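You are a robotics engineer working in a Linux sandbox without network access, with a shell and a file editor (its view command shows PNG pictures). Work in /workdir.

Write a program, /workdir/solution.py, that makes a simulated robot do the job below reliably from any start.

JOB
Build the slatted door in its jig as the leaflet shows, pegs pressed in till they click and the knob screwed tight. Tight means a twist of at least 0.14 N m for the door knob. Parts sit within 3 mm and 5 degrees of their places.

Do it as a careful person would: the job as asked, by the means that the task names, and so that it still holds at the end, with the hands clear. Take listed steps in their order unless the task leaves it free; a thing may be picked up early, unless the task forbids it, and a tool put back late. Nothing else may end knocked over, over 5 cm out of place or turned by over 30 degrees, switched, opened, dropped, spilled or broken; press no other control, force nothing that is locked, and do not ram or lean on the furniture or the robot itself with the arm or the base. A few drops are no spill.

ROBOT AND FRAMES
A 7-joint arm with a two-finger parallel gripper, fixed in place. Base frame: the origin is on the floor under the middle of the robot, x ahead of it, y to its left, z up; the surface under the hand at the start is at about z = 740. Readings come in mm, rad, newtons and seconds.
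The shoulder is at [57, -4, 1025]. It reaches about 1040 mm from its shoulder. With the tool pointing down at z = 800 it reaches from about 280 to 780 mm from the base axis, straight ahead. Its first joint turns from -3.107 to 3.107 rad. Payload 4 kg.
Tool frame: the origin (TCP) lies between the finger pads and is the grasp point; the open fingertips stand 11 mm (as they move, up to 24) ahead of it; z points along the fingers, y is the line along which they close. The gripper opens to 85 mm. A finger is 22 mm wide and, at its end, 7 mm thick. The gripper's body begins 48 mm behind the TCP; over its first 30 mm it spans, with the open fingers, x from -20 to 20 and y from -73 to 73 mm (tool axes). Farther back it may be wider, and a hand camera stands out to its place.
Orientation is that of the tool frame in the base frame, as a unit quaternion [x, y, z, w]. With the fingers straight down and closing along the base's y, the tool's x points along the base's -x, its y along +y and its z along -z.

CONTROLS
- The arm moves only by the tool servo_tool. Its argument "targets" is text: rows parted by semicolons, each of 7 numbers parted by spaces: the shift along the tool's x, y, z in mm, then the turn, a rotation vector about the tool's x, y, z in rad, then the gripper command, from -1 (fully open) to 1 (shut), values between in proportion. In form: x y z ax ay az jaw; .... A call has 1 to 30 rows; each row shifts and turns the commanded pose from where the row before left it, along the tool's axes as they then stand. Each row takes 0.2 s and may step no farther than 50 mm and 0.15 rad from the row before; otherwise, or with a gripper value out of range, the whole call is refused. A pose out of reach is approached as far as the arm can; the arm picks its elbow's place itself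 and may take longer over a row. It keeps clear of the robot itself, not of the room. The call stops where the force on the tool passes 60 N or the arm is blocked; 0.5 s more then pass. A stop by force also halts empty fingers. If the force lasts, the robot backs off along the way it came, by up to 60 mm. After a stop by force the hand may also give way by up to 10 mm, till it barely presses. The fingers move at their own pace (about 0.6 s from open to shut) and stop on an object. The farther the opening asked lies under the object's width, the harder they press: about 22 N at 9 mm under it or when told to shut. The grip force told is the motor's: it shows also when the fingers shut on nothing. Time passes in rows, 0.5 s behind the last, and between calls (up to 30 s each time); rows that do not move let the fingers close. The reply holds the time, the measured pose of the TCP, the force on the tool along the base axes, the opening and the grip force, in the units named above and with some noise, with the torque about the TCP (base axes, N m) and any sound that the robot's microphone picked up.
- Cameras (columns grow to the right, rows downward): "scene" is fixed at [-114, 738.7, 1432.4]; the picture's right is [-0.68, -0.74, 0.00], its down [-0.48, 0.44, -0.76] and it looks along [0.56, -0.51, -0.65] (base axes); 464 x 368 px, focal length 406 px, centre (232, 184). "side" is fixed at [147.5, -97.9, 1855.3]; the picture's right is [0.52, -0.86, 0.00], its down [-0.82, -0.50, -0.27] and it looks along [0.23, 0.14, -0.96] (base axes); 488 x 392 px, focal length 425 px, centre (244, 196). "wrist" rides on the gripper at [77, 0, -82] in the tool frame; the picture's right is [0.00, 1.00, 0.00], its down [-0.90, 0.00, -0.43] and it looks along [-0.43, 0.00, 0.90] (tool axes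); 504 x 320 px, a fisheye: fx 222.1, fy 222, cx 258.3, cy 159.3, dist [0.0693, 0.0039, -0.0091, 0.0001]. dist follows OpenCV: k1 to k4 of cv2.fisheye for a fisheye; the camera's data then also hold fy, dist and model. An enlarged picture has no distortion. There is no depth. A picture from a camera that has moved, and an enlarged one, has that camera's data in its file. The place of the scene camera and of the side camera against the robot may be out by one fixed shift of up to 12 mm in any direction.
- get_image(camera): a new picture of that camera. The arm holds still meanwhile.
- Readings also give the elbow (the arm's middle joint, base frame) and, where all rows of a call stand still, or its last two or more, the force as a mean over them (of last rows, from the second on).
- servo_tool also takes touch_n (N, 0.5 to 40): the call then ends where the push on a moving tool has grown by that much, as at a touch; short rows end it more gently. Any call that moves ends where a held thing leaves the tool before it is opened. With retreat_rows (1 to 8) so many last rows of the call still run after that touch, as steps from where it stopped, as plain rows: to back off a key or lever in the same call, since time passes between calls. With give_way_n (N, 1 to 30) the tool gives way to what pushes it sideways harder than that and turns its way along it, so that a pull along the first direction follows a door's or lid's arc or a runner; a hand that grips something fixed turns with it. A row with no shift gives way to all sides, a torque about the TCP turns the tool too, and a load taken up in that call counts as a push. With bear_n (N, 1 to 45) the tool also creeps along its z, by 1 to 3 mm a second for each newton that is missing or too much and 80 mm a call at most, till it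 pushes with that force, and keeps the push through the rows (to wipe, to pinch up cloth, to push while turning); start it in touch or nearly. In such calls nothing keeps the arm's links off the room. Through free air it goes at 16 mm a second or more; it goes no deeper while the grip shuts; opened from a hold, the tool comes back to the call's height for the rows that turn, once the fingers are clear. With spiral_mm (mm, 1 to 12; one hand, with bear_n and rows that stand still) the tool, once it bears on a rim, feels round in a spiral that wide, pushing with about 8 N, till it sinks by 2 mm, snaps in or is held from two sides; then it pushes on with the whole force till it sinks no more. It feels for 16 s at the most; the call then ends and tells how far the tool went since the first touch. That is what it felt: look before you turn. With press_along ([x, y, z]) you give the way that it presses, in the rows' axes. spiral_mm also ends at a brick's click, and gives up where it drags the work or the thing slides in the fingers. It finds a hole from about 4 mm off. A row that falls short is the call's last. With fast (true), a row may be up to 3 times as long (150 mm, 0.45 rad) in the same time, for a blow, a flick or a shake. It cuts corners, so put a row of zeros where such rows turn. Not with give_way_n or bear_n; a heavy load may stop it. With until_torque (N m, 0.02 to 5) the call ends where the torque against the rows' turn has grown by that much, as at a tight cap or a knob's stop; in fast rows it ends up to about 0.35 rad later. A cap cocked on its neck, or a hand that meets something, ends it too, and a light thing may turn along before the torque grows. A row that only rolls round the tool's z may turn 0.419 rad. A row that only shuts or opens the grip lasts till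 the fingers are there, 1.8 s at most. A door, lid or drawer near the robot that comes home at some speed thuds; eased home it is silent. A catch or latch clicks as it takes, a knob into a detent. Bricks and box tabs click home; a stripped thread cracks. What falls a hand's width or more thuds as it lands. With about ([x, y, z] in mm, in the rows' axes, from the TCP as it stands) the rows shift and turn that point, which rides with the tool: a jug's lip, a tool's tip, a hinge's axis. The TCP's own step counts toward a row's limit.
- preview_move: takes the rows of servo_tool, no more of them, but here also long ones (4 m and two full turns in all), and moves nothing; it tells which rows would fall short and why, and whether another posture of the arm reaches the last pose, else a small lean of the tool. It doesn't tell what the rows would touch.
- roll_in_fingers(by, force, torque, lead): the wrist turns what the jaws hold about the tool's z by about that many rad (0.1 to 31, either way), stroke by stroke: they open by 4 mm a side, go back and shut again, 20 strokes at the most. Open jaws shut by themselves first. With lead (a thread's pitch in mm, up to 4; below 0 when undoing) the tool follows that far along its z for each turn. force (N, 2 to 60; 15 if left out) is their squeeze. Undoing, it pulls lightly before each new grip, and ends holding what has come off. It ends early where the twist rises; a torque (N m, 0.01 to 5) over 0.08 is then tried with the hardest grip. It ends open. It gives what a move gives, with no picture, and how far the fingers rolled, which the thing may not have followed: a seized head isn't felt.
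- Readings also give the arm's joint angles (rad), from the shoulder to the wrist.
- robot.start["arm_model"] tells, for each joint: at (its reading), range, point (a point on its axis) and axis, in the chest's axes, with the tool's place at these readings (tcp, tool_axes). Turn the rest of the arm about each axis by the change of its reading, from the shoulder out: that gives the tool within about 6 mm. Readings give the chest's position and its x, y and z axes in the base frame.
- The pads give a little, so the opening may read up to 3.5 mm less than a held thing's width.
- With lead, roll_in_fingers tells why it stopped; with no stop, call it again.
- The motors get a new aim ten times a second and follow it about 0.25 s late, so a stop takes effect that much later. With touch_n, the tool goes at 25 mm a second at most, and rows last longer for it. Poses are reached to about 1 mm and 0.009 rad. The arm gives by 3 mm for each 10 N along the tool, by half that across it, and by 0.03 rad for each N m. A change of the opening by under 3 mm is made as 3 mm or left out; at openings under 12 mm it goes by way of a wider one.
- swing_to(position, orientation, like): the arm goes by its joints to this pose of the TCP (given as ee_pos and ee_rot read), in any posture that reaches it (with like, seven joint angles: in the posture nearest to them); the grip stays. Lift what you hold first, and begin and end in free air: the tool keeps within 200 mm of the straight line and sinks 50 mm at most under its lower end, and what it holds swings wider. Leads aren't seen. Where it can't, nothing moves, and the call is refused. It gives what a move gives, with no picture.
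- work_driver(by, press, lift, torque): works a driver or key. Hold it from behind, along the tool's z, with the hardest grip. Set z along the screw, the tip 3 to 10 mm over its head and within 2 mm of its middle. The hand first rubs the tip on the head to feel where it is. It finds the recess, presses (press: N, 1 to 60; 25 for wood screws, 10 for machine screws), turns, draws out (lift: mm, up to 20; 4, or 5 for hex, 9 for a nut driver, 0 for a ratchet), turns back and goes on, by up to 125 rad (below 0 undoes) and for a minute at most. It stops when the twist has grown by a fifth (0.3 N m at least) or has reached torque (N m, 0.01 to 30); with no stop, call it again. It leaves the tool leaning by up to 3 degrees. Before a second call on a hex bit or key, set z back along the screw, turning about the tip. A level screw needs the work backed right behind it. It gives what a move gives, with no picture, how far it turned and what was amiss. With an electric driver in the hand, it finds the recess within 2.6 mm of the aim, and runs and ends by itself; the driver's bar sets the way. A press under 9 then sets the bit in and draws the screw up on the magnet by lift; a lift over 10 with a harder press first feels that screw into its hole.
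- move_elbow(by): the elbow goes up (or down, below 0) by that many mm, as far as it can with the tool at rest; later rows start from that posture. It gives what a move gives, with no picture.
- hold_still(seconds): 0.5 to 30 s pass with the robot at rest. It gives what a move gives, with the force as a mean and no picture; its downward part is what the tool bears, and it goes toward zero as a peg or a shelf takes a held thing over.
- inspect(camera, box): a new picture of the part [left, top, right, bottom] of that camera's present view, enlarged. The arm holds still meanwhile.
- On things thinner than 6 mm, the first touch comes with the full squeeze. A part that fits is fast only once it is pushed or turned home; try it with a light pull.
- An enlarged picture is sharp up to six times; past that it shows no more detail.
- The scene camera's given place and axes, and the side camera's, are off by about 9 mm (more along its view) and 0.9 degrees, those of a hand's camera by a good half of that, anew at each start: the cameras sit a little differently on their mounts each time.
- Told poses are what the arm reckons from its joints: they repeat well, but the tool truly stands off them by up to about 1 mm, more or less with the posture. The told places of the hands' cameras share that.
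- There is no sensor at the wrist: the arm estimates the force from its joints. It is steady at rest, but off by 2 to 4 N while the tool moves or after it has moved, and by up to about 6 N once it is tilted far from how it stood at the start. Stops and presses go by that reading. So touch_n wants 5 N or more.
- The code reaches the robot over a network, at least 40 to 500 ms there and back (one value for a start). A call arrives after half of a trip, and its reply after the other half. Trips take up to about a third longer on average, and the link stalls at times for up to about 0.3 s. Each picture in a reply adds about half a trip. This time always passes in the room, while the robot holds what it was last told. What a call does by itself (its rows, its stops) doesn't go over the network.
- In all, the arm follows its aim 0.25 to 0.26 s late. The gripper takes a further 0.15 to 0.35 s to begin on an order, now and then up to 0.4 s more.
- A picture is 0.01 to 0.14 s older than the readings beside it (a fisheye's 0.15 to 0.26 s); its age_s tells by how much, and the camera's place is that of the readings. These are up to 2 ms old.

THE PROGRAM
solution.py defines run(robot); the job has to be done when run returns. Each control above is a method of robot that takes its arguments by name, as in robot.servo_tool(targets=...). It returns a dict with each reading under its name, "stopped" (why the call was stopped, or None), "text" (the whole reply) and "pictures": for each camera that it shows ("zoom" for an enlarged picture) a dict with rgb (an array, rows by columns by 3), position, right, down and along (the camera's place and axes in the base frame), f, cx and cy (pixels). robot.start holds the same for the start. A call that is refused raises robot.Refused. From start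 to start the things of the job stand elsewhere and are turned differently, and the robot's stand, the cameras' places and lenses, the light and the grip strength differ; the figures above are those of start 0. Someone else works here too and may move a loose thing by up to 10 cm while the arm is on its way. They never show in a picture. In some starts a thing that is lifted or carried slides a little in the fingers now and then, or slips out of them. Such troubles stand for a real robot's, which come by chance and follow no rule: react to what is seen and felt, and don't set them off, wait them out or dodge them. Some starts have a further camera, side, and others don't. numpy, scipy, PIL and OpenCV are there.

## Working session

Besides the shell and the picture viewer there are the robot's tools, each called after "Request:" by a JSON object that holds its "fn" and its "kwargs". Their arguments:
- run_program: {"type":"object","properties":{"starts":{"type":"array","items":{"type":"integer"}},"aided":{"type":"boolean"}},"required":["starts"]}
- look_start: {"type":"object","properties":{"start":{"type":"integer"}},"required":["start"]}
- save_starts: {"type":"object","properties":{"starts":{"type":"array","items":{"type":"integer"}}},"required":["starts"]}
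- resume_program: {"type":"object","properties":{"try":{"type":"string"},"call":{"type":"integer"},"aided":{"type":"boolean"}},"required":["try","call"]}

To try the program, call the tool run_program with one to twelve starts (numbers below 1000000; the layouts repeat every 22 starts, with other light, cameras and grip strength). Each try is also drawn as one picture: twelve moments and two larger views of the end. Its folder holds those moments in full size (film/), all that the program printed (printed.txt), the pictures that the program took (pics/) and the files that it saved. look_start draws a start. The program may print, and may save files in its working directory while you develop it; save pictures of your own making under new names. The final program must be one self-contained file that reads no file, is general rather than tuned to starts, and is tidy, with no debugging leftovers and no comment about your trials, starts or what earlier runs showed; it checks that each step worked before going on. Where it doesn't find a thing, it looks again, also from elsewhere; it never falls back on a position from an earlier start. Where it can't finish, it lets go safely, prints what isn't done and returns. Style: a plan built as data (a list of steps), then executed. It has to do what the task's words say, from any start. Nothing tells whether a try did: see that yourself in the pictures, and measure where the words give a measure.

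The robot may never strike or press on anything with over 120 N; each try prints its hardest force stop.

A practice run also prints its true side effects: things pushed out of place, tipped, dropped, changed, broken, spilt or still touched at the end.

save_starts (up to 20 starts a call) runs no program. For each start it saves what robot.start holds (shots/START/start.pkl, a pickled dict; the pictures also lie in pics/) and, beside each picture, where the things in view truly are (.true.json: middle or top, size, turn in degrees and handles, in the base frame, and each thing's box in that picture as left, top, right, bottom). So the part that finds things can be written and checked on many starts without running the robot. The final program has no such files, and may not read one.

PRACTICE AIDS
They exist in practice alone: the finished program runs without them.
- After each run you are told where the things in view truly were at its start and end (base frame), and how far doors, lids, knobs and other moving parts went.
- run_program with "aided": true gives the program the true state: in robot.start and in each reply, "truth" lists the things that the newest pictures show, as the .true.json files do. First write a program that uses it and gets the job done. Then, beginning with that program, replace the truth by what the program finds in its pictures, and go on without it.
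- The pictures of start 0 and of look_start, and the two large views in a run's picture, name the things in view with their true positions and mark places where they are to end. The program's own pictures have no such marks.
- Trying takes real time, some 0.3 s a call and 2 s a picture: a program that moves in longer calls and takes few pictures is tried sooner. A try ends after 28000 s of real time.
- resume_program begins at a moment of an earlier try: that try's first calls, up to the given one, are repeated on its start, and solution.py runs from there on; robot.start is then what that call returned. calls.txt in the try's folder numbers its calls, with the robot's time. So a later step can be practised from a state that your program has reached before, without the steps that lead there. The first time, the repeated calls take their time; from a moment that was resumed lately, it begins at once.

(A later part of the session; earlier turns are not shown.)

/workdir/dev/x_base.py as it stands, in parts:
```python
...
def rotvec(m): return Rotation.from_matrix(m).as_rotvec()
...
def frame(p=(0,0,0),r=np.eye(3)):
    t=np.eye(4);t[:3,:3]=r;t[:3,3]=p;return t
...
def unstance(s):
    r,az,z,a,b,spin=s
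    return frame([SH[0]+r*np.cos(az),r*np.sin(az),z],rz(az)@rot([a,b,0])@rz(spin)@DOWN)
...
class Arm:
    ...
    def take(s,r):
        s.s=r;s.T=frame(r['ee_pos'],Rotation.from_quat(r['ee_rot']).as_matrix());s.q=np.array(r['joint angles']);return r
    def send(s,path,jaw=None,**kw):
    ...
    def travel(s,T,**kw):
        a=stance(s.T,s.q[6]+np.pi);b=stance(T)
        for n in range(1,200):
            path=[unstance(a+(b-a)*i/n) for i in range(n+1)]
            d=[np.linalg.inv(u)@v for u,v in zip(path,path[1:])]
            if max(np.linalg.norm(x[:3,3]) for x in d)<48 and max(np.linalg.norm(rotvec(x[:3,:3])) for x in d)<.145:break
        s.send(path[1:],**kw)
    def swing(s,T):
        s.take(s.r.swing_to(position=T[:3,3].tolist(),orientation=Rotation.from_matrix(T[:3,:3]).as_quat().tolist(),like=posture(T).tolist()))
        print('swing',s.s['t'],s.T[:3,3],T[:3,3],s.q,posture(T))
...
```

```bash
cd /workdir; ls runs/006*; cat runs/006*/printed.txt
```

```text
calls.txt
film
film.png
pics
pics.pkl
printed.txt
solution.py
t 1.4 n 4 at [ 458.9   25.7 1130.6] err [ 0.3 -0.3 -0.6] [2. 2. 2.] q [-0.68  0.38 -1.13  1.33  0.34  1.63  2.75] dq [-0.74  0.18 -1.13 -0.03  0.34  0.05 -0.33] F [0.5, 0.8, -0.9] None
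swing 10.0 [ 509.    29.  1130.4] [ 509.07   28.93 1130.  ] [ 0.01  0.11 -0.06  1.52  0.01  1.22 -0.01] [ 0.06  0.11  0.    1.52 -0.    1.21 -0.  ]
t 13.5 n 14 at [ 239.6 -465.6 1097.5] err [ 1.58 -0.42  2.5 ] [ 2.28  6.69 -3.33] q [-0.74  0.15  0.55  1.64 -0.13  0.94  0.12] dq [ 0.46  0.    0.55  0.01 -0.13  0.01  0.12] F [0.9, 1.3, -0.4] None
  pic raw [ 77.1    1.51 -82.  ] [-349.   -348.92 1541.91] 222.1 258.3 159.3 0.196 1.4
  pic survey [ 77.08   1.29 -82.01] [-349.21 -348.48 1541.49] 278.1 252.5 283.1 0.196 1.3
t 16.5 n 7 at [ 472.4 -282.5 1100.8] err [ 0.27  0.18 -0.8 ] [-1.34 -0.86  0.29] q [-0.38  0.14  0.27  1.63 -0.07  0.94  0.06] dq [ 0.22 -0.    0.27  0.01 -0.06 -0.    0.06] F [0.3, 0.1, -0.1] None
  pic raw [ 76.3    1.06 -82.64] [-347.6  -348.46 1540.19] 222.1 258.3 159.3 0.224 1.3
  pic survey [ 76.23   1.12 -82.68] [-347.56 -348.42 1540.19] 278.1 252.5 283.1 0.214 0.8
t 18.6 n 7 at [ 559.4    0.5 1099.3] err [ 0.6 -0.5  0.7] [ 6.29 -5.8  -0.64] q [-0.01  0.14 -0.02  1.63  0.01  0.93 -0.01] dq [-0.02 -0.   -0.02 -0.   -0.    0.    0.  ] F [1.5, -1.2, 0.1] None
  pic raw [ 75.9    0.57 -82.76] [-347.42 -352.18 1539.94] 222.1 258.3 159.3 0.226 0.9
  pic survey [ 75.9    0.97 -82.76] [-346.43 -352.88 1540.21] 278.1 252.5 283.1 0.203 0.7
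t 21.6 n 7 at [ 472.7  281.3 1101.5] err [-0.03  1.02 -1.5 ] [-7.08 -3.33  2.35] q [ 0.34  0.15 -0.29  1.62  0.06  0.93 -0.04] dq [-0.25  0.01 -0.29 -0.01  0.07  0.   -0.06] F [0.7, -2.0, 1.5] None
  pic raw [ 75.73   0.02 -82.49] [-349.25 -350.04 1542.36] 222.1 258.3 159.3 0.208 1.3
  pic survey [ 75.81   0.07 -82.45] [-349.28 -350.08 1542.47] 278.1 252.5 283.1 0.221 0.7
t 23.7 n 7 at [ 240.9  466.8 1099.8] err [ 0.28 -0.78  0.2 ] [1.04 6.29 1.22] q [ 0.74  0.19 -0.56  1.6   0.16  0.95 -0.13] dq [-0.46  0.04 -0.56 -0.02  0.16  0.01 -0.13] F [1.1, -1.7, 0.7] None
  pic raw [ 76.49  -1.02 -82.28] [-347.93 -352.33 1541.35] 222.1 258.3 159.3 0.216 1.2
  pic survey [ 76.47  -0.8  -82.28] [-347.29 -352.67 1541.41] 278.1 252.5 283.1 0.196 1.1
t 28.1 n 14 at [479.2   1.1 898.1] err [ 0.8 -1.1  1.9] [-6. -2. -0.] q [-0.01  0.43 -0.01  1.83 -0.    0.88  0.01] dq [-0.01  0.   -0.01 -0.    0.01  0.   -0.  ] F [0.6, 0.3, 0.5] None
t 28.9 n 1 at [479.   12.3 879.5] err [0.81 0.3  0.5 ] [ 1.91  6.03 -4.  ] q [ 0.02  0.47 -0.02  1.84  0.01  0.84 -0.01] dq [-0.01  0.   -0.02 -0.    0.01  0.   -0.  ] F [0.5, 0.2, 0.2] None
t 29.7 n 1 at [480.3  12.6 880.2] err [-0.49 -0.   -0.2 ] [-0.09  6.    6.  ] q [ 0.01  0.47 -0.02  1.84  0.01  0.84 -0.  ] dq [-0.02 -0.   -0.02 -0.    0.01 -0.   -0.01] F [0.3, 0.6, -0.5] None
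t 30.4 n 1 at [480.1  12.6 880.6] err [-0.29 -0.   -0.6 ] [ 0.12 -8.   -4.  ] q [ 0.02  0.46 -0.02  1.85  0.01  0.82 -0.01] dq [-0.01 -0.   -0.02 -0.    0.01  0.   -0.01] F [0.5, 1.0, -0.6] None
  pic jig [ 75.67   0.46 -82.1 ] [-349.84 -348.75 1540.78] 232.3 252.5 270.7 0.209 1.0
t 33.3 n 11 at [480.1  12.3 879.6] err [-0.29  0.3   0.4 ] [1.35 4.26 1.11] q [ 0.3   0.48  0.39  1.85 -0.24  0.85 -1.33] dq [ 0.28  0.01  0.39  0.01 -0.24  0.02  0.23] F [0.8, 0.6, 0.2] None
t 34.1 n 1 at [479.3  12.9 879.6] err [ 0.51 -0.3   0.4 ] [-2.79 -2.87  3.94] q [ 0.31  0.47  0.4   1.87 -0.24  0.84 -1.34] dq [ 0.28  0.01  0.4   0.01 -0.24  0.02  0.24] F [0.5, 0.6, -0.5] None
t 34.9 n 1 at [480.1  12.5 879.8] err [-0.29  0.1   0.2 ] [-4.18 -4.31 -4.54] q [ 0.31  0.47  0.4   1.86 -0.24  0.85 -1.34] dq [ 0.28  0.01  0.4   0.01 -0.24  0.02  0.24] F [0.5, 0.8, -0.5] None
  pic jig [ 77.23   1.41 -81.78] [-350.94 -348.69 1542.47] 232.3 252.5 270.7 0.216 0.9
t 37.3 n 9 at [480.4  12.4 880.1] err [-0.59  0.2  -0.1 ] [ 4.76 -3.05 -0.69] q [ 0.52  0.53  0.71  1.86 -0.44  0.92 -2.31] dq [ 0.49  0.07  0.71  0.02 -0.43  0.08  0.43] F [0.5, -0.2, 1.1] None
t 38.1 n 1 at [479.5  13.2 880. ] err [ 0.31 -0.6   0.  ] [-1.95 -0.43  1.26] q [ 0.53  0.53  0.71  1.87 -0.43  0.9  -2.32] dq [ 0.49  0.07  0.71  0.02 -0.44  0.07  0.43] F [0.6, 0.3, 0.9] None
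t 38.9 n 1 at [480.3  12.1 880. ] err [-0.49  0.5   0.  ] [-1.95 -0.43  1.26] q [ 0.52  0.53  0.71  1.87 -0.43  0.9  -2.31] dq [ 0.49  0.07  0.71  0.02 -0.44  0.07  0.43] F [0.1, 1.0, 0.8] None
  pic jig [ 78.3    0.08 -81.77] [-349.18 -348.57 1540.86] 232.3 252.5 270.7 0.22 1.2
t 43.4 n 19 at [479.8  11.7 879.9] err [0.01 0.9  0.1 ] [1.97 2.03 2.  ] q [ 0.02  0.46 -0.01  1.84  0.01  0.83 -0.  ] dq [-0.01 -0.   -0.01 -0.    0.01  0.   -0.  ] F [-0.1, 1.0, 0.6] None
t 44.3 n 1 at [479.7  13.3 879.8] err [ 0.11 -0.7   0.2 ] [-3.94 -4.06 -0.  ] q [ 0.01  0.46 -0.02  1.85  0.    0.83  0.  ] dq [-0.02  0.   -0.02 -0.    0.01  0.   -0.  ] F [0.8, 0.4, -0.3] None
t 45.0 n 1 at [480.1  12.2 879.7] err [-0.29  0.4   0.3 ] [ 1.94  4.03 -0.  ] q [ 0.02  0.47 -0.01  1.84  0.01  0.83 -0.01] dq [-0.01 -0.   -0.01  0.    0.01 -0.   -0.  ] F [0.7, 0.7, 0.3] None
  pic jig [ 75.4    0.23 -82.2 ] [-347.68 -349.38 1541.96] 232.3 252.5 270.7 0.22 0.9
t 47.9 n 11 at [479.9  12.2 880.2] err [-0.09  0.4  -0.2 ] [ 2.83  0.04 -4.54] q [-0.27  0.5  -0.43  1.84  0.27  0.85  1.31] dq [-0.3   0.04 -0.43 -0.01  0.27  0.03 -0.26] F [0.2, 0.8, 0.3] None
t 48.9 n 1 at [480.   12.3 880.1] err [-0.19  0.3  -0.1 ] [-5.57 -5.74  1.11] q [-0.28  0.51 -0.43  1.83  0.26  0.86  1.33] dq [-0.31  0.04 -0.43 -0.01  0.27  0.02 -0.26] F [0.3, 0.4, 0.4] None
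t 49.6 n 1 at [479.1  13.1 879.9] err [ 0.71 -0.5   0.1 ] [2.83 0.04 1.11] q [-0.27  0.5  -0.43  1.84  0.27  0.85  1.32] dq [-0.31  0.04 -0.43 -0.01  0.27  0.03 -0.25] F [0.8, -0.5, 0.2] None
  pic jig [ 76.38  -1.19 -82.11] [-346.75 -350.61 1541.06] 232.3 252.5 270.7 0.207 1.2
t 52.1 n 9 at [480.3  11.9 880.2] err [-0.49  0.7  -0.2 ] [ 1.05  5.91 -0.8 ] q [-0.48  0.58 -0.75  1.83  0.5   0.91  2.29] dq [-0.51  0.13 -0.75 -0.02  0.49  0.09 -0.46] F [0.9, 0.8, 0.6] None
t 53.0 n 1 at [479.8  13.1 880. ] err [ 0.01 -0.5   0.  ] [-3.02 -5.56 -0.8 ] q [-0.47  0.59 -0.75  1.82  0.49  0.93  2.29] dq [-0.51  0.13 -0.75 -0.02  0.49  0.09 -0.46] F [0.8, 1.2, 0.4] None
t 53.8 n 1 at [479.8  13.  880.1] err [ 0.01 -0.4  -0.1 ] [-3.02 -5.56 -0.8 ] q [-0.47  0.59 -0.75  1.82  0.49  0.93  2.29] dq [-0.51  0.13 -0.75 -0.02  0.49  0.09 -0.46] F [0.8, 1.2, 0.4] None
  pic jig [ 77.93  -0.63 -82.07] [-347.34 -348.48 1542.81] 232.3 252.5 270.7 0.197 1.0
t 60.5 n 30 at [480.2  12.8 828.4] err [-0.39 -0.2   1.6 ] [-8.48 -0.13 -4.54] q [ 0.34  0.58  0.45  1.93 -0.37  0.71 -1.22] dq [ 0.31  0.03  0.45  0.01 -0.37  0.04  0.36] F [0.0, 1.0, 1.0] None
t 61.3 n 1 at [479.5  11.9 830.5] err [ 0.31  0.7  -0.5 ] [ 2.83  0.04 -1.71] q [ 0.34  0.58  0.45  1.91 -0.36  0.73 -1.22] dq [ 0.31  0.03  0.45  0.01 -0.36  0.04  0.35] F [0.7, 1.3, 0.6] None
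t 62.8 n 1 at [480.6  12.9 830. ] err [-0.59 -0.3   0.  ] [ 2.83  0.04 -1.71] q [ 0.34  0.58  0.45  1.91 -0.36  0.73 -1.23] dq [ 0.31  0.03  0.45  0.01 -0.36  0.04  0.35] F [0.6, 0.8, 0.8] None
t 63.6 n 1 at [479.8  12.  830. ] err [0.41 0.6  0.  ] [-2.91  5.61  6.77] q [ 0.33  0.58  0.44  1.92 -0.37  0.72 -1.21] dq [ 0.31  0.02  0.44  0.01 -0.36  0.04  0.35] F [0.8, 1.0, 1.1] None
t 64.3 n 1 at [480.5  13.  830.2] err [-0.09 -0.4  -0.2 ] [-4.14 -7.13 -1.71] q [ 0.35  0.58  0.45  1.92 -0.36  0.72 -1.23] dq [ 0.31  0.03  0.45  0.01 -0.37  0.04  0.36] F [0.4, 0.7, 0.4] None
t 65.1 n 1 at [480.6  12.2 830.2] err [ 0.21  0.4  -0.2 ] [2.83 0.04 1.11] q [ 0.34  0.58  0.45  1.91 -0.36  0.73 -1.22] dq [ 0.31  0.03  0.45  0.01 -0.36  0.04  0.35] F [0.5, 0.7, 1.0] None
t 65.9 n 1 at [480.7  12.3 830.1] err [ 0.31  0.3  -0.1 ] [ 2.87 -2.79  1.11] q [ 0.34  0.58  0.45  1.91 -0.36  0.73 -1.22] dq [ 0.31  0.03  0.45  0.01 -0.37  0.04  0.35] F [0.5, 0.8, 1.1] None
t 66.7 n 1 at [481.7  12.7 829.2] err [ 0.11 -0.1   0.8 ] [-2.91  5.61 -1.71] q [ 0.33  0.58  0.44  1.91 -0.37  0.73 -1.22] dq [ 0.31  0.02  0.44  0.01 -0.36  0.04  0.35] F [0.3, 0.9, 1.6] None
t 67.4 n 1 at [481.4  12.7 830.3] err [ 0.21 -0.1  -0.3 ] [ 4.26 -1.35 -1.71] q [ 0.34  0.58  0.45  1.91 -0.36  0.74 -1.23] dq [ 0.31  0.02  0.45  0.01 -0.36  0.04  0.35] F [1.0, 0.3, 1.2] None
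t 68.2 n 1 at [481.5  12.5 830.3] err [-0.09  0.1  -0.3 ] [-2.91  5.61 -1.71] q [ 0.33  0.58  0.44  1.91 -0.37  0.73 -1.22] dq [ 0.31  0.02  0.44  0.01 -0.36  0.04  0.35] F [0.6, 0.8, 0.7] None
t 69.0 n 1 at [480.1  12.9 829.4] err [-0.29 -0.3   0.6 ] [-4.14 -7.13  9.6 ] q [ 0.35  0.58  0.45  1.92 -0.36  0.72 -1.22] dq [ 0.31  0.03  0.45  0.01 -0.37  0.04  0.35] F [1.4, 1.1, 0.7] None
t 69.7 n 1 at [479.9  12.8 829.3] err [0.2 0.1 0.1] [0. 0. 0.] q [ 0.35  0.58  0.45  1.92 -0.36  0.72 -1.22] dq [ 0.31  0.03  0.45  0.01 -0.37  0.04  0.35] F [1.3, 0.9, 0.8] None
t 70.5 n 1 at [479.9  12.8 829.3] err [0. 0. 0.] [0. 0. 0.] q [ 0.35  0.58  0.45  1.92 -0.36  0.72 -1.22] dq [ 0.31  0.03  0.45  0.01 -0.37  0.04  0.35] F [1.3, 1.0, 0.8] None
t 71.3 n 1 at [479.9  12.8 829.3] err [0. 0. 0.] [0. 0. 0.] q [ 0.35  0.58  0.45  1.92 -0.36  0.72 -1.22] dq [ 0.31  0.03  0.45  0.01 -0.37  0.04  0.35] F [1.3, 0.9, 0.8] None
85.2 0.0
  pic fingers [ 77.19   1.2  -82.26] [-350.1  -347.82 1543.88] 335.5 252.5 144.7 0.21 1.1
t 72.6 n 1 at [479.9  12.8 829.3] err [0. 0. 0.] [0. 0. 0.] q [ 0.35  0.58  0.45  1.92 -0.36  0.72 -1.22] dq [ 0.31  0.03  0.45  0.01 -0.37  0.04  0.35] F [1.4, 0.9, 0.8] None
64.0 0.0
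  pic fingers [ 77.19   1.2  -82.26] [-350.15 -347.78 1543.94] 335.5 252.5 144.7 0.222 0.8
t 73.8 n 1 at [479.9  12.8 829.3] err [0. 0. 0.] [0. 0. 0.] q [ 0.35  0.58  0.45  1.92 -0.36  0.72 -1.22] dq [ 0.31  0.03  0.45  0.01 -0.37  0.04  0.35] F [1.3, 0.9, 0.7] None
42.0 0.0
  pic fingers [ 77.19   1.2  -82.26] [-350.15 -347.78 1543.94] 335.5 252.5 144.7 0.215 0.8
t 74.9 n 1 at [479.9  12.8 829.3] err [0. 0. 0.] [0. 0. 0.] q [ 0.35  0.58  0.45  1.92 -0.36  0.72 -1.22] dq [ 0.31  0.03  0.45  0.01 -0.37  0.04  0.35] F [1.4, 0.9, 0.8] None
25.2 0.2
  pic fingers [ 77.19   1.2  -82.26] [-350.11 -347.82 1543.93] 335.5 252.5 144.7 0.218 0.8
t 76.4 n 1 at [479.9  12.8 829.3] err [0. 0. 0.] [0. 0. 0.] q [ 0.35  0.58  0.45  1.92 -0.36  0.72 -1.22] dq [ 0.31  0.03  0.45  0.01 -0.37  0.04  0.35] F [1.4, 0.9, 0.8] None
17.2 0.0
  pic fingers [ 77.19   1.2  -82.26] [-350.1  -347.82 1543.88] 335.5 252.5 144.7 0.21 0.9
t 77.6 n 1 at [479.9  12.8 829.3] err [0. 0. 0.] [0. 0. 0.] q [ 0.35  0.58  0.45  1.92 -0.36  0.72 -1.22] dq [ 0.31  0.03  0.45  0.01 -0.37  0.04  0.35] F [1.3, 0.9, 0.7] None
8.4 0.0
  pic fingers [ 77.19   1.2  -82.26] [-350.11 -347.82 1543.93] 335.5 252.5 144.7 0.209 0.8
t 78.9 n 1 at [479.9  12.8 829.3] err [0. 0. 0.] [0. 0. 0.] q [ 0.35  0.58  0.45  1.92 -0.36  0.72 -1.22] dq [ 0.31  0.03  0.45  0.01 -0.37  0.04  0.35] F [1.4, 0.9, 0.7] None
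0.0 16.4
  pic fingers [ 77.19   1.2  -82.26] [-350.1  -347.82 1543.88] 335.5 252.5 144.7 0.202 0.8
t 80.4 n 1 at [479.9  12.8 829.3] err [0. 0. 0.] [0. 0. 0.] q [ 0.35  0.58  0.45  1.92 -0.36  0.72 -1.22] dq [ 0.31  0.03  0.45  0.01 -0.37  0.04  0.35] F [1.4, 0.9, 0.8] None
real 70.11073970794678
```

```bash
cd /workdir; cat > dev/t3.py <<'E'
def run(robot):
    a=Arm(robot);t0=time.time()
    a.send([frame(a.T[:3,3]+[0,0,(1130-a.T[2,3])*i/4],a.T[:3,:3]) for i in range(1,5)])
    a.swing(unstance([450,0,1130,0,-.3,np.pi]))
    a.travel(unstance([420,0,900,0,0,np.pi]))
    a.take(robot.hold_still(seconds=.5))
    P0=a.T[:3,3].copy();R0=a.T[:3,:3].copy();c=np.zeros(3)
    def mv(d,n=1,z=0,**kw):
        nonlocal c
        d=np.array(d,float);c=c+d*[1,-1,-1]
        r=a.take(robot.servo_tool(targets=';'.join(['%f %f %f 0 0 0 -1'%tuple(d/n)]*n+['0 0 0 0 0 0 -1']*z),**kw))
        print(d,n,z,kw,'t',r['t'],'e',a.T[:3,3]-P0-c,rotvec(a.T[:3,:3]@R0.T)*1000,r['joint angles'],r['ft_force'])
    mv([0,0,0]);
    for i in range(6): mv([0,0,5])
    mv([0,0,0])
    for i in range(4): mv([0,0,5],z=2)
    for i in range(3): mv([0,0,-10],z=2)
    for i in range(6): mv([0,0,1])
    for i in range(6): mv([0.2,0,0])
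    for i in range(4): mv([0,0.2,0])
    for i in range(4): mv([0,0,4],n=4)
    for i in range(4): mv([0,0,4],n=2,touch_n=8)
    for i in range(3): mv([0,0,-10],n=2)
    for i in range(3): mv([0,0,0.01])
    for i in range(3): mv([0,0,0.05])
    r=robot.servo_tool(targets=';'.join(['0 0 0 0 0 0 -1']*5),bear_n=8);print(r['text'])
    print('real',time.time()-t0)
E
cat dev/x_base.py dev/t3.py > solution.py
```

```text
(no output)
```

Request:
{"fn": "run_program", "kwargs": {"starts": [0,1]}}

```text
start 0: the program ran to its end; ended at 58 s after 53 calls; force stops 0; side effects: none; picture: runs/007_start0/film.png
truly, at the start (base frame, mm): knob stile middle [430.0, 265.0, 761.0], turned -3.0 degrees; hinge stile middle [410.0, 340.0, 760.0], turned -2.0 degrees; narrow door rail middle [359.0, 413.0, 755.0], turned -91.0 degrees; wide door rail middle [374.0, 535.0, 755.0], turned -118.0 degrees; door slat middle [630.0, -135.0, 762.0], turned -92.0 degrees; door slat middle [630.0, -170.0, 762.0], turned -92.0 degrees; door slat middle [631.0, -205.0, 762.0], turned -89.0 degrees; door slat middle [632.0, -240.0, 762.0], turned -89.0 degrees; door slat middle [632.0, -275.0, 762.0], turned -89.0 degrees; door slat middle [633.0, -310.0, 762.0], turned -89.0 degrees; door slat middle [633.0, -345.0, 762.0], turned -90.0 degrees; cover strip middle [335.0, -232.0, 745.0], turned -86.0 degrees; cover strip middle [407.0, -256.0, 745.0], turned -84.0 degrees; walnut peg middle [706.0, 504.0, 747.0], turned 60.0 degrees; walnut peg middle [683.0, 550.0, 747.0], turned -8.0 degrees; walnut peg middle [648.0, 373.0, 747.0], turned -135.0 degrees
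truly, at the end (base frame, mm): knob stile middle [430.0, 265.0, 761.0], turned -3.0 degrees; hinge stile middle [410.0, 340.0, 760.0], turned -2.0 degrees; narrow door rail middle [359.0, 413.0, 755.0], turned -91.0 degrees; wide door rail middle [374.0, 535.0, 755.0], turned -118.0 degrees; door slat middle [630.0, -135.0, 762.0], turned -92.0 degrees; door slat middle [630.0, -170.0, 762.0], turned -92.0 degrees; door slat middle [631.0, -205.0, 762.0], turned -89.0 degrees; door slat middle [632.0, -240.0, 762.0], turned -89.0 degrees; door slat middle [632.0, -275.0, 762.0], turned -89.0 degrees; door slat middle [633.0, -310.0, 762.0], turned -89.0 degrees; door slat middle [633.0, -345.0, 762.0], turned -90.0 degrees; cover strip middle [335.0, -232.0, 745.0], turned -86.0 degrees; cover strip middle [407.0, -256.0, 745.0], turned -84.0 degrees; walnut peg middle [706.0, 504.0, 747.0], turned 60.0 degrees; walnut peg middle [683.0, 550.0, 747.0], turned -8.0 degrees; walnut peg middle [648.0, 373.0, 747.0], turned -135.0 degrees
861, -0.003, 0.794, 0.007] [0.2, 0.1, 1.8]
[0. 0. 4.] 4 0 {} t 43.7 e [ 0.2  0.2 -0.2] [0. 2. 0.] [-0.009, 0.496, -0.002, 1.866, -0.003, 0.78, 0.007] [-0.1, 0.9, 1.8]
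[0. 0. 4.] 4 0 {} t 45.1 e [-0.1  0.2 -0.2] [0. 2. 0.] [-0.009, 0.503, -0.002, 1.871, -0.003, 0.768, 0.007] [1.2, 0.6, 1.7]
[0. 0. 4.] 2 0 {'touch_n': 8} t 46.1 e [-0.2  0.2  0.2] [0. 0. 0.] [-0.009, 0.508, -0.002, 1.876, -0.003, 0.756, 0.007] [0.8, 0.0, 0.8]
[0. 0. 4.] 2 0 {'touch_n': 8} t 47.1 e [ 0.4  0.2 -0.5] [0. 2. 0.] [-0.009, 0.517, -0.002, 1.88, -0.003, 0.744, 0.009] [1.3, 0.3, 1.1]
[0. 0. 4.] 2 0 {'touch_n': 8} t 48.0 e [-0.   0.1 -0.5] [0. 2. 0.] [-0.009, 0.524, -0.002, 1.883, -0.003, 0.733, 0.009] [1.3, 0.0, 1.3]
[0. 0. 4.] 2 0 {'touch_n': 8} t 49.0 e [ 0.6  0.1 -0.4] [0. 0. 0.] [-0.009, 0.532, -0.002, 1.887, -0.003, 0.723, 0.009] [1.6, 0.5, 1.1]
[  0.   0. -10.] 2 0 {} t 50.0 e [0.2 0.2 0.2] [0. 0. 0.] [-0.009, 0.511, -0.002, 1.878, -0.003, 0.75, 0.009] [1.0, 0.5, -1.6]
[  0.   0. -10.] 2 0 {} t 51.0 e [ 0.2  0.1 -0.5] [0. 0. 0.] [-0.009, 0.494, -0.002, 1.868, -0.003, 0.777, 0.009] [0.4, 0.4, -1.5]
[  0.   0. -10.] 2 0 {} t 52.0 e [ 0.2 -0.1  0. ] [0. 0. 0.] [-0.009, 0.476, -0.002, 1.855, -0.003, 0.808, 0.007] [0.3, 0.2, -1.2]
[0.   0.   0.01] 1 0 {} t 52.7 e [-0.   -0.1  -0.29] [0. 0. 0.] [-0.009, 0.478, -0.002, 1.855, -0.003, 0.808, 0.007] [0.3, 0.2, -1.3]
[0.   0.   0.01] 1 0 {} t 53.5 e [-0.   -0.1  -0.28] [0. 0. 0.] [-0.009, 0.478, -0.002, 1.855, -0.003, 0.808, 0.007] [0.3, 0.1, -1.2]
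[0.   0.   0.01] 1 0 {} t 54.3 e [-0.   -0.1  -0.17] [0. 0. 0.] [-0.009, 0.478, -0.002, 1.855, -0.003, 0.808, 0.007] [0.3, 0.1, -1.2]
[0.   0.   0.05] 1 0 {} t 55.0 e [-0.   -0.1  -0.22] [0. 0. 0.] [-0.009, 0.478, -0.002, 1.855, -0.003, 0.808, 0.007] [0.3, 0.1, -1.3]
[0.   0.   0.05] 1 0 {} t 55.8 e [-0.   -0.1  -0.17] [0. 0. 0.] [-0.009, 0.478, -0.002, 1.855, -0.003, 0.808, 0.007] [0.3, 0.1, -1.3]
[0.   0.   0.05] 1 0 {} t 56.6 e [-0.   -0.1  -0.12] [0. 0. 0.] [-0.009, 0.478, -0.002, 1.855, -0.003, 0.808, 0.007] [0.3, 0.1, -1.3]
t: 58.1
ee_pos: [480.5, -0.6, 856.6]
ee_rot: [1.0, -0.001, 0.0, -0.002]
ft_force: [0.6, 1.0, 1.3]
mean force: [0.73, 0.81, 0.78]
moment: [-0.24, 0.29, -0.12]
grip_width: 85.2
gripper_force: 0.0
joint angles: [-0.009, 0.504, -0.002, 1.874, -0.003, 0.763, 0.007]
elbow: [263.0, -7.0, 1392.9]
joints allow a turn about the tool's z of: [4.189, -4.189]
chest position: [-0.0, -0.0, 1024.8]
chest axes: [[1.0, 0.0, 0.0], [0.0, 1.0, 0.0], [0.0, 0.0, 1.0]]
real 40.89737820625305

start 1: the program ran to its end; ended at 63 s after 53 calls; force stops 0; side effects: none; picture: runs/007_start1/film.png
truly, at the start (base frame, mm): knob stile middle [437.0, 93.0, 760.0], turned 178.0 degrees; hinge stile middle [411.0, 203.0, 760.0], turned 0.0 degrees; narrow door rail middle [362.0, 292.0, 755.0], turned -102.0 degrees; wide door rail middle [381.0, 409.0, 755.0], turned -79.0 degrees; door slat middle [497.0, -341.0, 762.0], turned -141.0 degrees; door slat middle [505.0, -375.0, 762.0], turned -141.0 degrees; door slat middle [512.0, -409.0, 762.0], turned -138.0 degrees; door slat middle [520.0, -444.0, 762.0], turned -138.0 degrees; door slat middle [528.0, -478.0, 762.0], turned -138.0 degrees; door slat middle [536.0, -512.0, 762.0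], turned -138.0 degrees; door slat middle [543.0, -546.0, 762.0], turned -140.0 degrees; cover strip middle [360.0, -400.0, 745.0], turned -110.0 degrees; cover strip middle [260.0, -349.0, 745.0], turned 73.0 degrees; walnut peg middle [594.0, 186.0, 747.0], turned 136.0 degrees; walnut peg middle [593.0, 221.0, 747.0], turned 135.0 degrees; walnut peg middle [652.0, 389.0, 747.0], turned 157.0 degrees
truly, at the end (base frame, mm): knob stile middle [437.0, 93.0, 760.0], turned 178.0 degrees; hinge stile middle [411.0, 203.0, 760.0], turned 0.0 degrees; narrow door rail middle [362.0, 292.0, 755.0], turned -102.0 degrees; wide door rail middle [381.0, 409.0, 755.0], turned -79.0 degrees; door slat middle [497.0, -341.0, 762.0], turned -141.0 degrees; door slat middle [505.0, -375.0, 762.0], turned -141.0 degrees; door slat middle [512.0, -409.0, 762.0], turned -138.0 degrees; door slat middle [520.0, -444.0, 762.0], turned -138.0 degrees; door slat middle [528.0, -478.0, 762.0], turned -138.0 degrees; door slat middle [536.0, -512.0, 762.0], turned -138.0 degrees; door slat middle [543.0, -546.0, 762.0], turned -140.0 degrees; cover strip middle [360.0, -400.0, 745.0], turned -110.0 degrees; cover strip middle [260.0, -349.0, 745.0], turned 73.0 degrees; walnut peg middle [594.0, 186.0, 747.0], turned 136.0 degrees; walnut peg middle [593.0, 221.0, 747.0], turned 135.0 degrees; walnut peg middle [652.0, 389.0, 747.0], turned 157.0 degrees
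64, -0.005, 0.789, 0.003] [-0.1, -0.7, 0.4]
[0. 0. 4.] 4 0 {} t 46.6 e [ 0.3 -0.4  0. ] [0. 0. 0.] [0.007, 0.494, 0.012, 1.866, -0.005, 0.778, 0.003] [0.3, 0.2, 0.5]
[0. 0. 4.] 4 0 {} t 48.0 e [-0.4 -0.4  0.1] [ 0.  2. -0.] [0.007, 0.501, 0.012, 1.873, -0.005, 0.766, 0.003] [-1.7, 0.0, 0.0]
[0. 0. 4.] 2 0 {'touch_n': 8} t 49.1 e [-0.1 -0.3 -0.4] [0. 0. 0.] [0.007, 0.51, 0.012, 1.876, -0.005, 0.752, 0.003] [0.7, 0.4, 0.3]
[0. 0. 4.] 2 0 {'touch_n': 8} t 50.2 e [-0.  -0.4  0.2] [0. 0. 0.] [0.007, 0.515, 0.012, 1.88, -0.005, 0.744, 0.003] [-0.3, 0.8, 0.7]
[0. 0. 4.] 2 0 {'touch_n': 8} t 51.2 e [ 0.2 -0.1 -0.5] [ 0.  2. -0.] [0.007, 0.525, 0.012, 1.885, -0.005, 0.731, 0.003] [-0.9, 0.6, 2.1]
[0. 0. 4.] 2 0 {'touch_n': 8} t 52.3 e [ 0.1 -0.5 -0.5] [0. 0. 0.] [0.005, 0.532, 0.012, 1.888, -0.005, 0.719, 0.005] [-1.2, -0.2, 1.0]
[  0.   0. -10.] 2 0 {} t 53.4 e [-0.2 -0.4  0.1] [0. 0. 0.] [0.007, 0.511, 0.012, 1.88, -0.005, 0.747, 0.003] [0.1, 0.7, -1.3]
[  0.   0. -10.] 2 0 {} t 54.5 e [-0.1 -0.2 -0.5] [0. 0. 0.] [0.007, 0.494, 0.012, 1.869, -0.005, 0.775, 0.003] [-0.8, 0.1, -1.4]
[  0.   0. -10.] 2 0 {} t 55.6 e [ 0.1 -0.1 -0.1] [0. 0. 0.] [0.007, 0.476, 0.012, 1.855, -0.003, 0.806, 0.003] [-2.0, -0.2, -1.5]
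[0.   0.   0.01] 1 0 {} t 56.5 e [-0.   -0.1  -0.39] [0. 0. 0.] [0.007, 0.476, 0.012, 1.855, -0.003, 0.806, 0.003] [-2.0, -0.1, -1.5]
[0.   0.   0.01] 1 0 {} t 57.4 e [-0.   -0.1  -0.38] [0. 0. 0.] [0.007, 0.476, 0.012, 1.855, -0.003, 0.806, 0.003] [-2.0, -0.2, -1.5]
[0.   0.   0.01] 1 0 {} t 58.3 e [-0.   -0.1  -0.37] [0. 0. 0.] [0.007, 0.476, 0.012, 1.855, -0.003, 0.806, 0.003] [-2.1, -0.1, -1.5]
[0.   0.   0.05] 1 0 {} t 59.2 e [-0.   -0.1  -0.32] [0. 0. 0.] [0.007, 0.476, 0.012, 1.855, -0.003, 0.806, 0.003] [-2.0, -0.2, -1.5]
[0.   0.   0.05] 1 0 {} t 60.2 e [-0.   -0.1  -0.27] [0. 0. 0.] [0.007, 0.476, 0.012, 1.855, -0.003, 0.806, 0.003] [-1.9, -0.2, -1.5]
[0.   0.   0.05] 1 0 {} t 61.1 e [-0.   -0.1  -0.22] [0. 0. 0.] [0.007, 0.476, 0.012, 1.855, -0.003, 0.806, 0.003] [-1.9, -0.2, -1.6]
t: 62.8
ee_pos: [481.4, -0.4, 854.2]
ee_rot: [1.0, -0.002, 0.001, 0.002]
ft_force: [-1.0, 0.2, -0.3]
mean force: [-0.89, -0.05, 0.03]
moment: [0.09, -0.18, 0.16]
grip_width: 85.1
gripper_force: 0.1
joint angles: [0.005, 0.508, 0.012, 1.876, -0.005, 0.754, 0.003]
elbow: [265.2, -4.1, 1392.0]
joints allow a turn about the tool's z of: [4.189, -4.189]
chest position: [0.0, 0.1, 1024.7]
chest axes: [[1.0, 0.0, 0.0], [0.0, 1.0, 0.0], [0.0, 0.0, 1.0]]
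real 44.581377029418945
```

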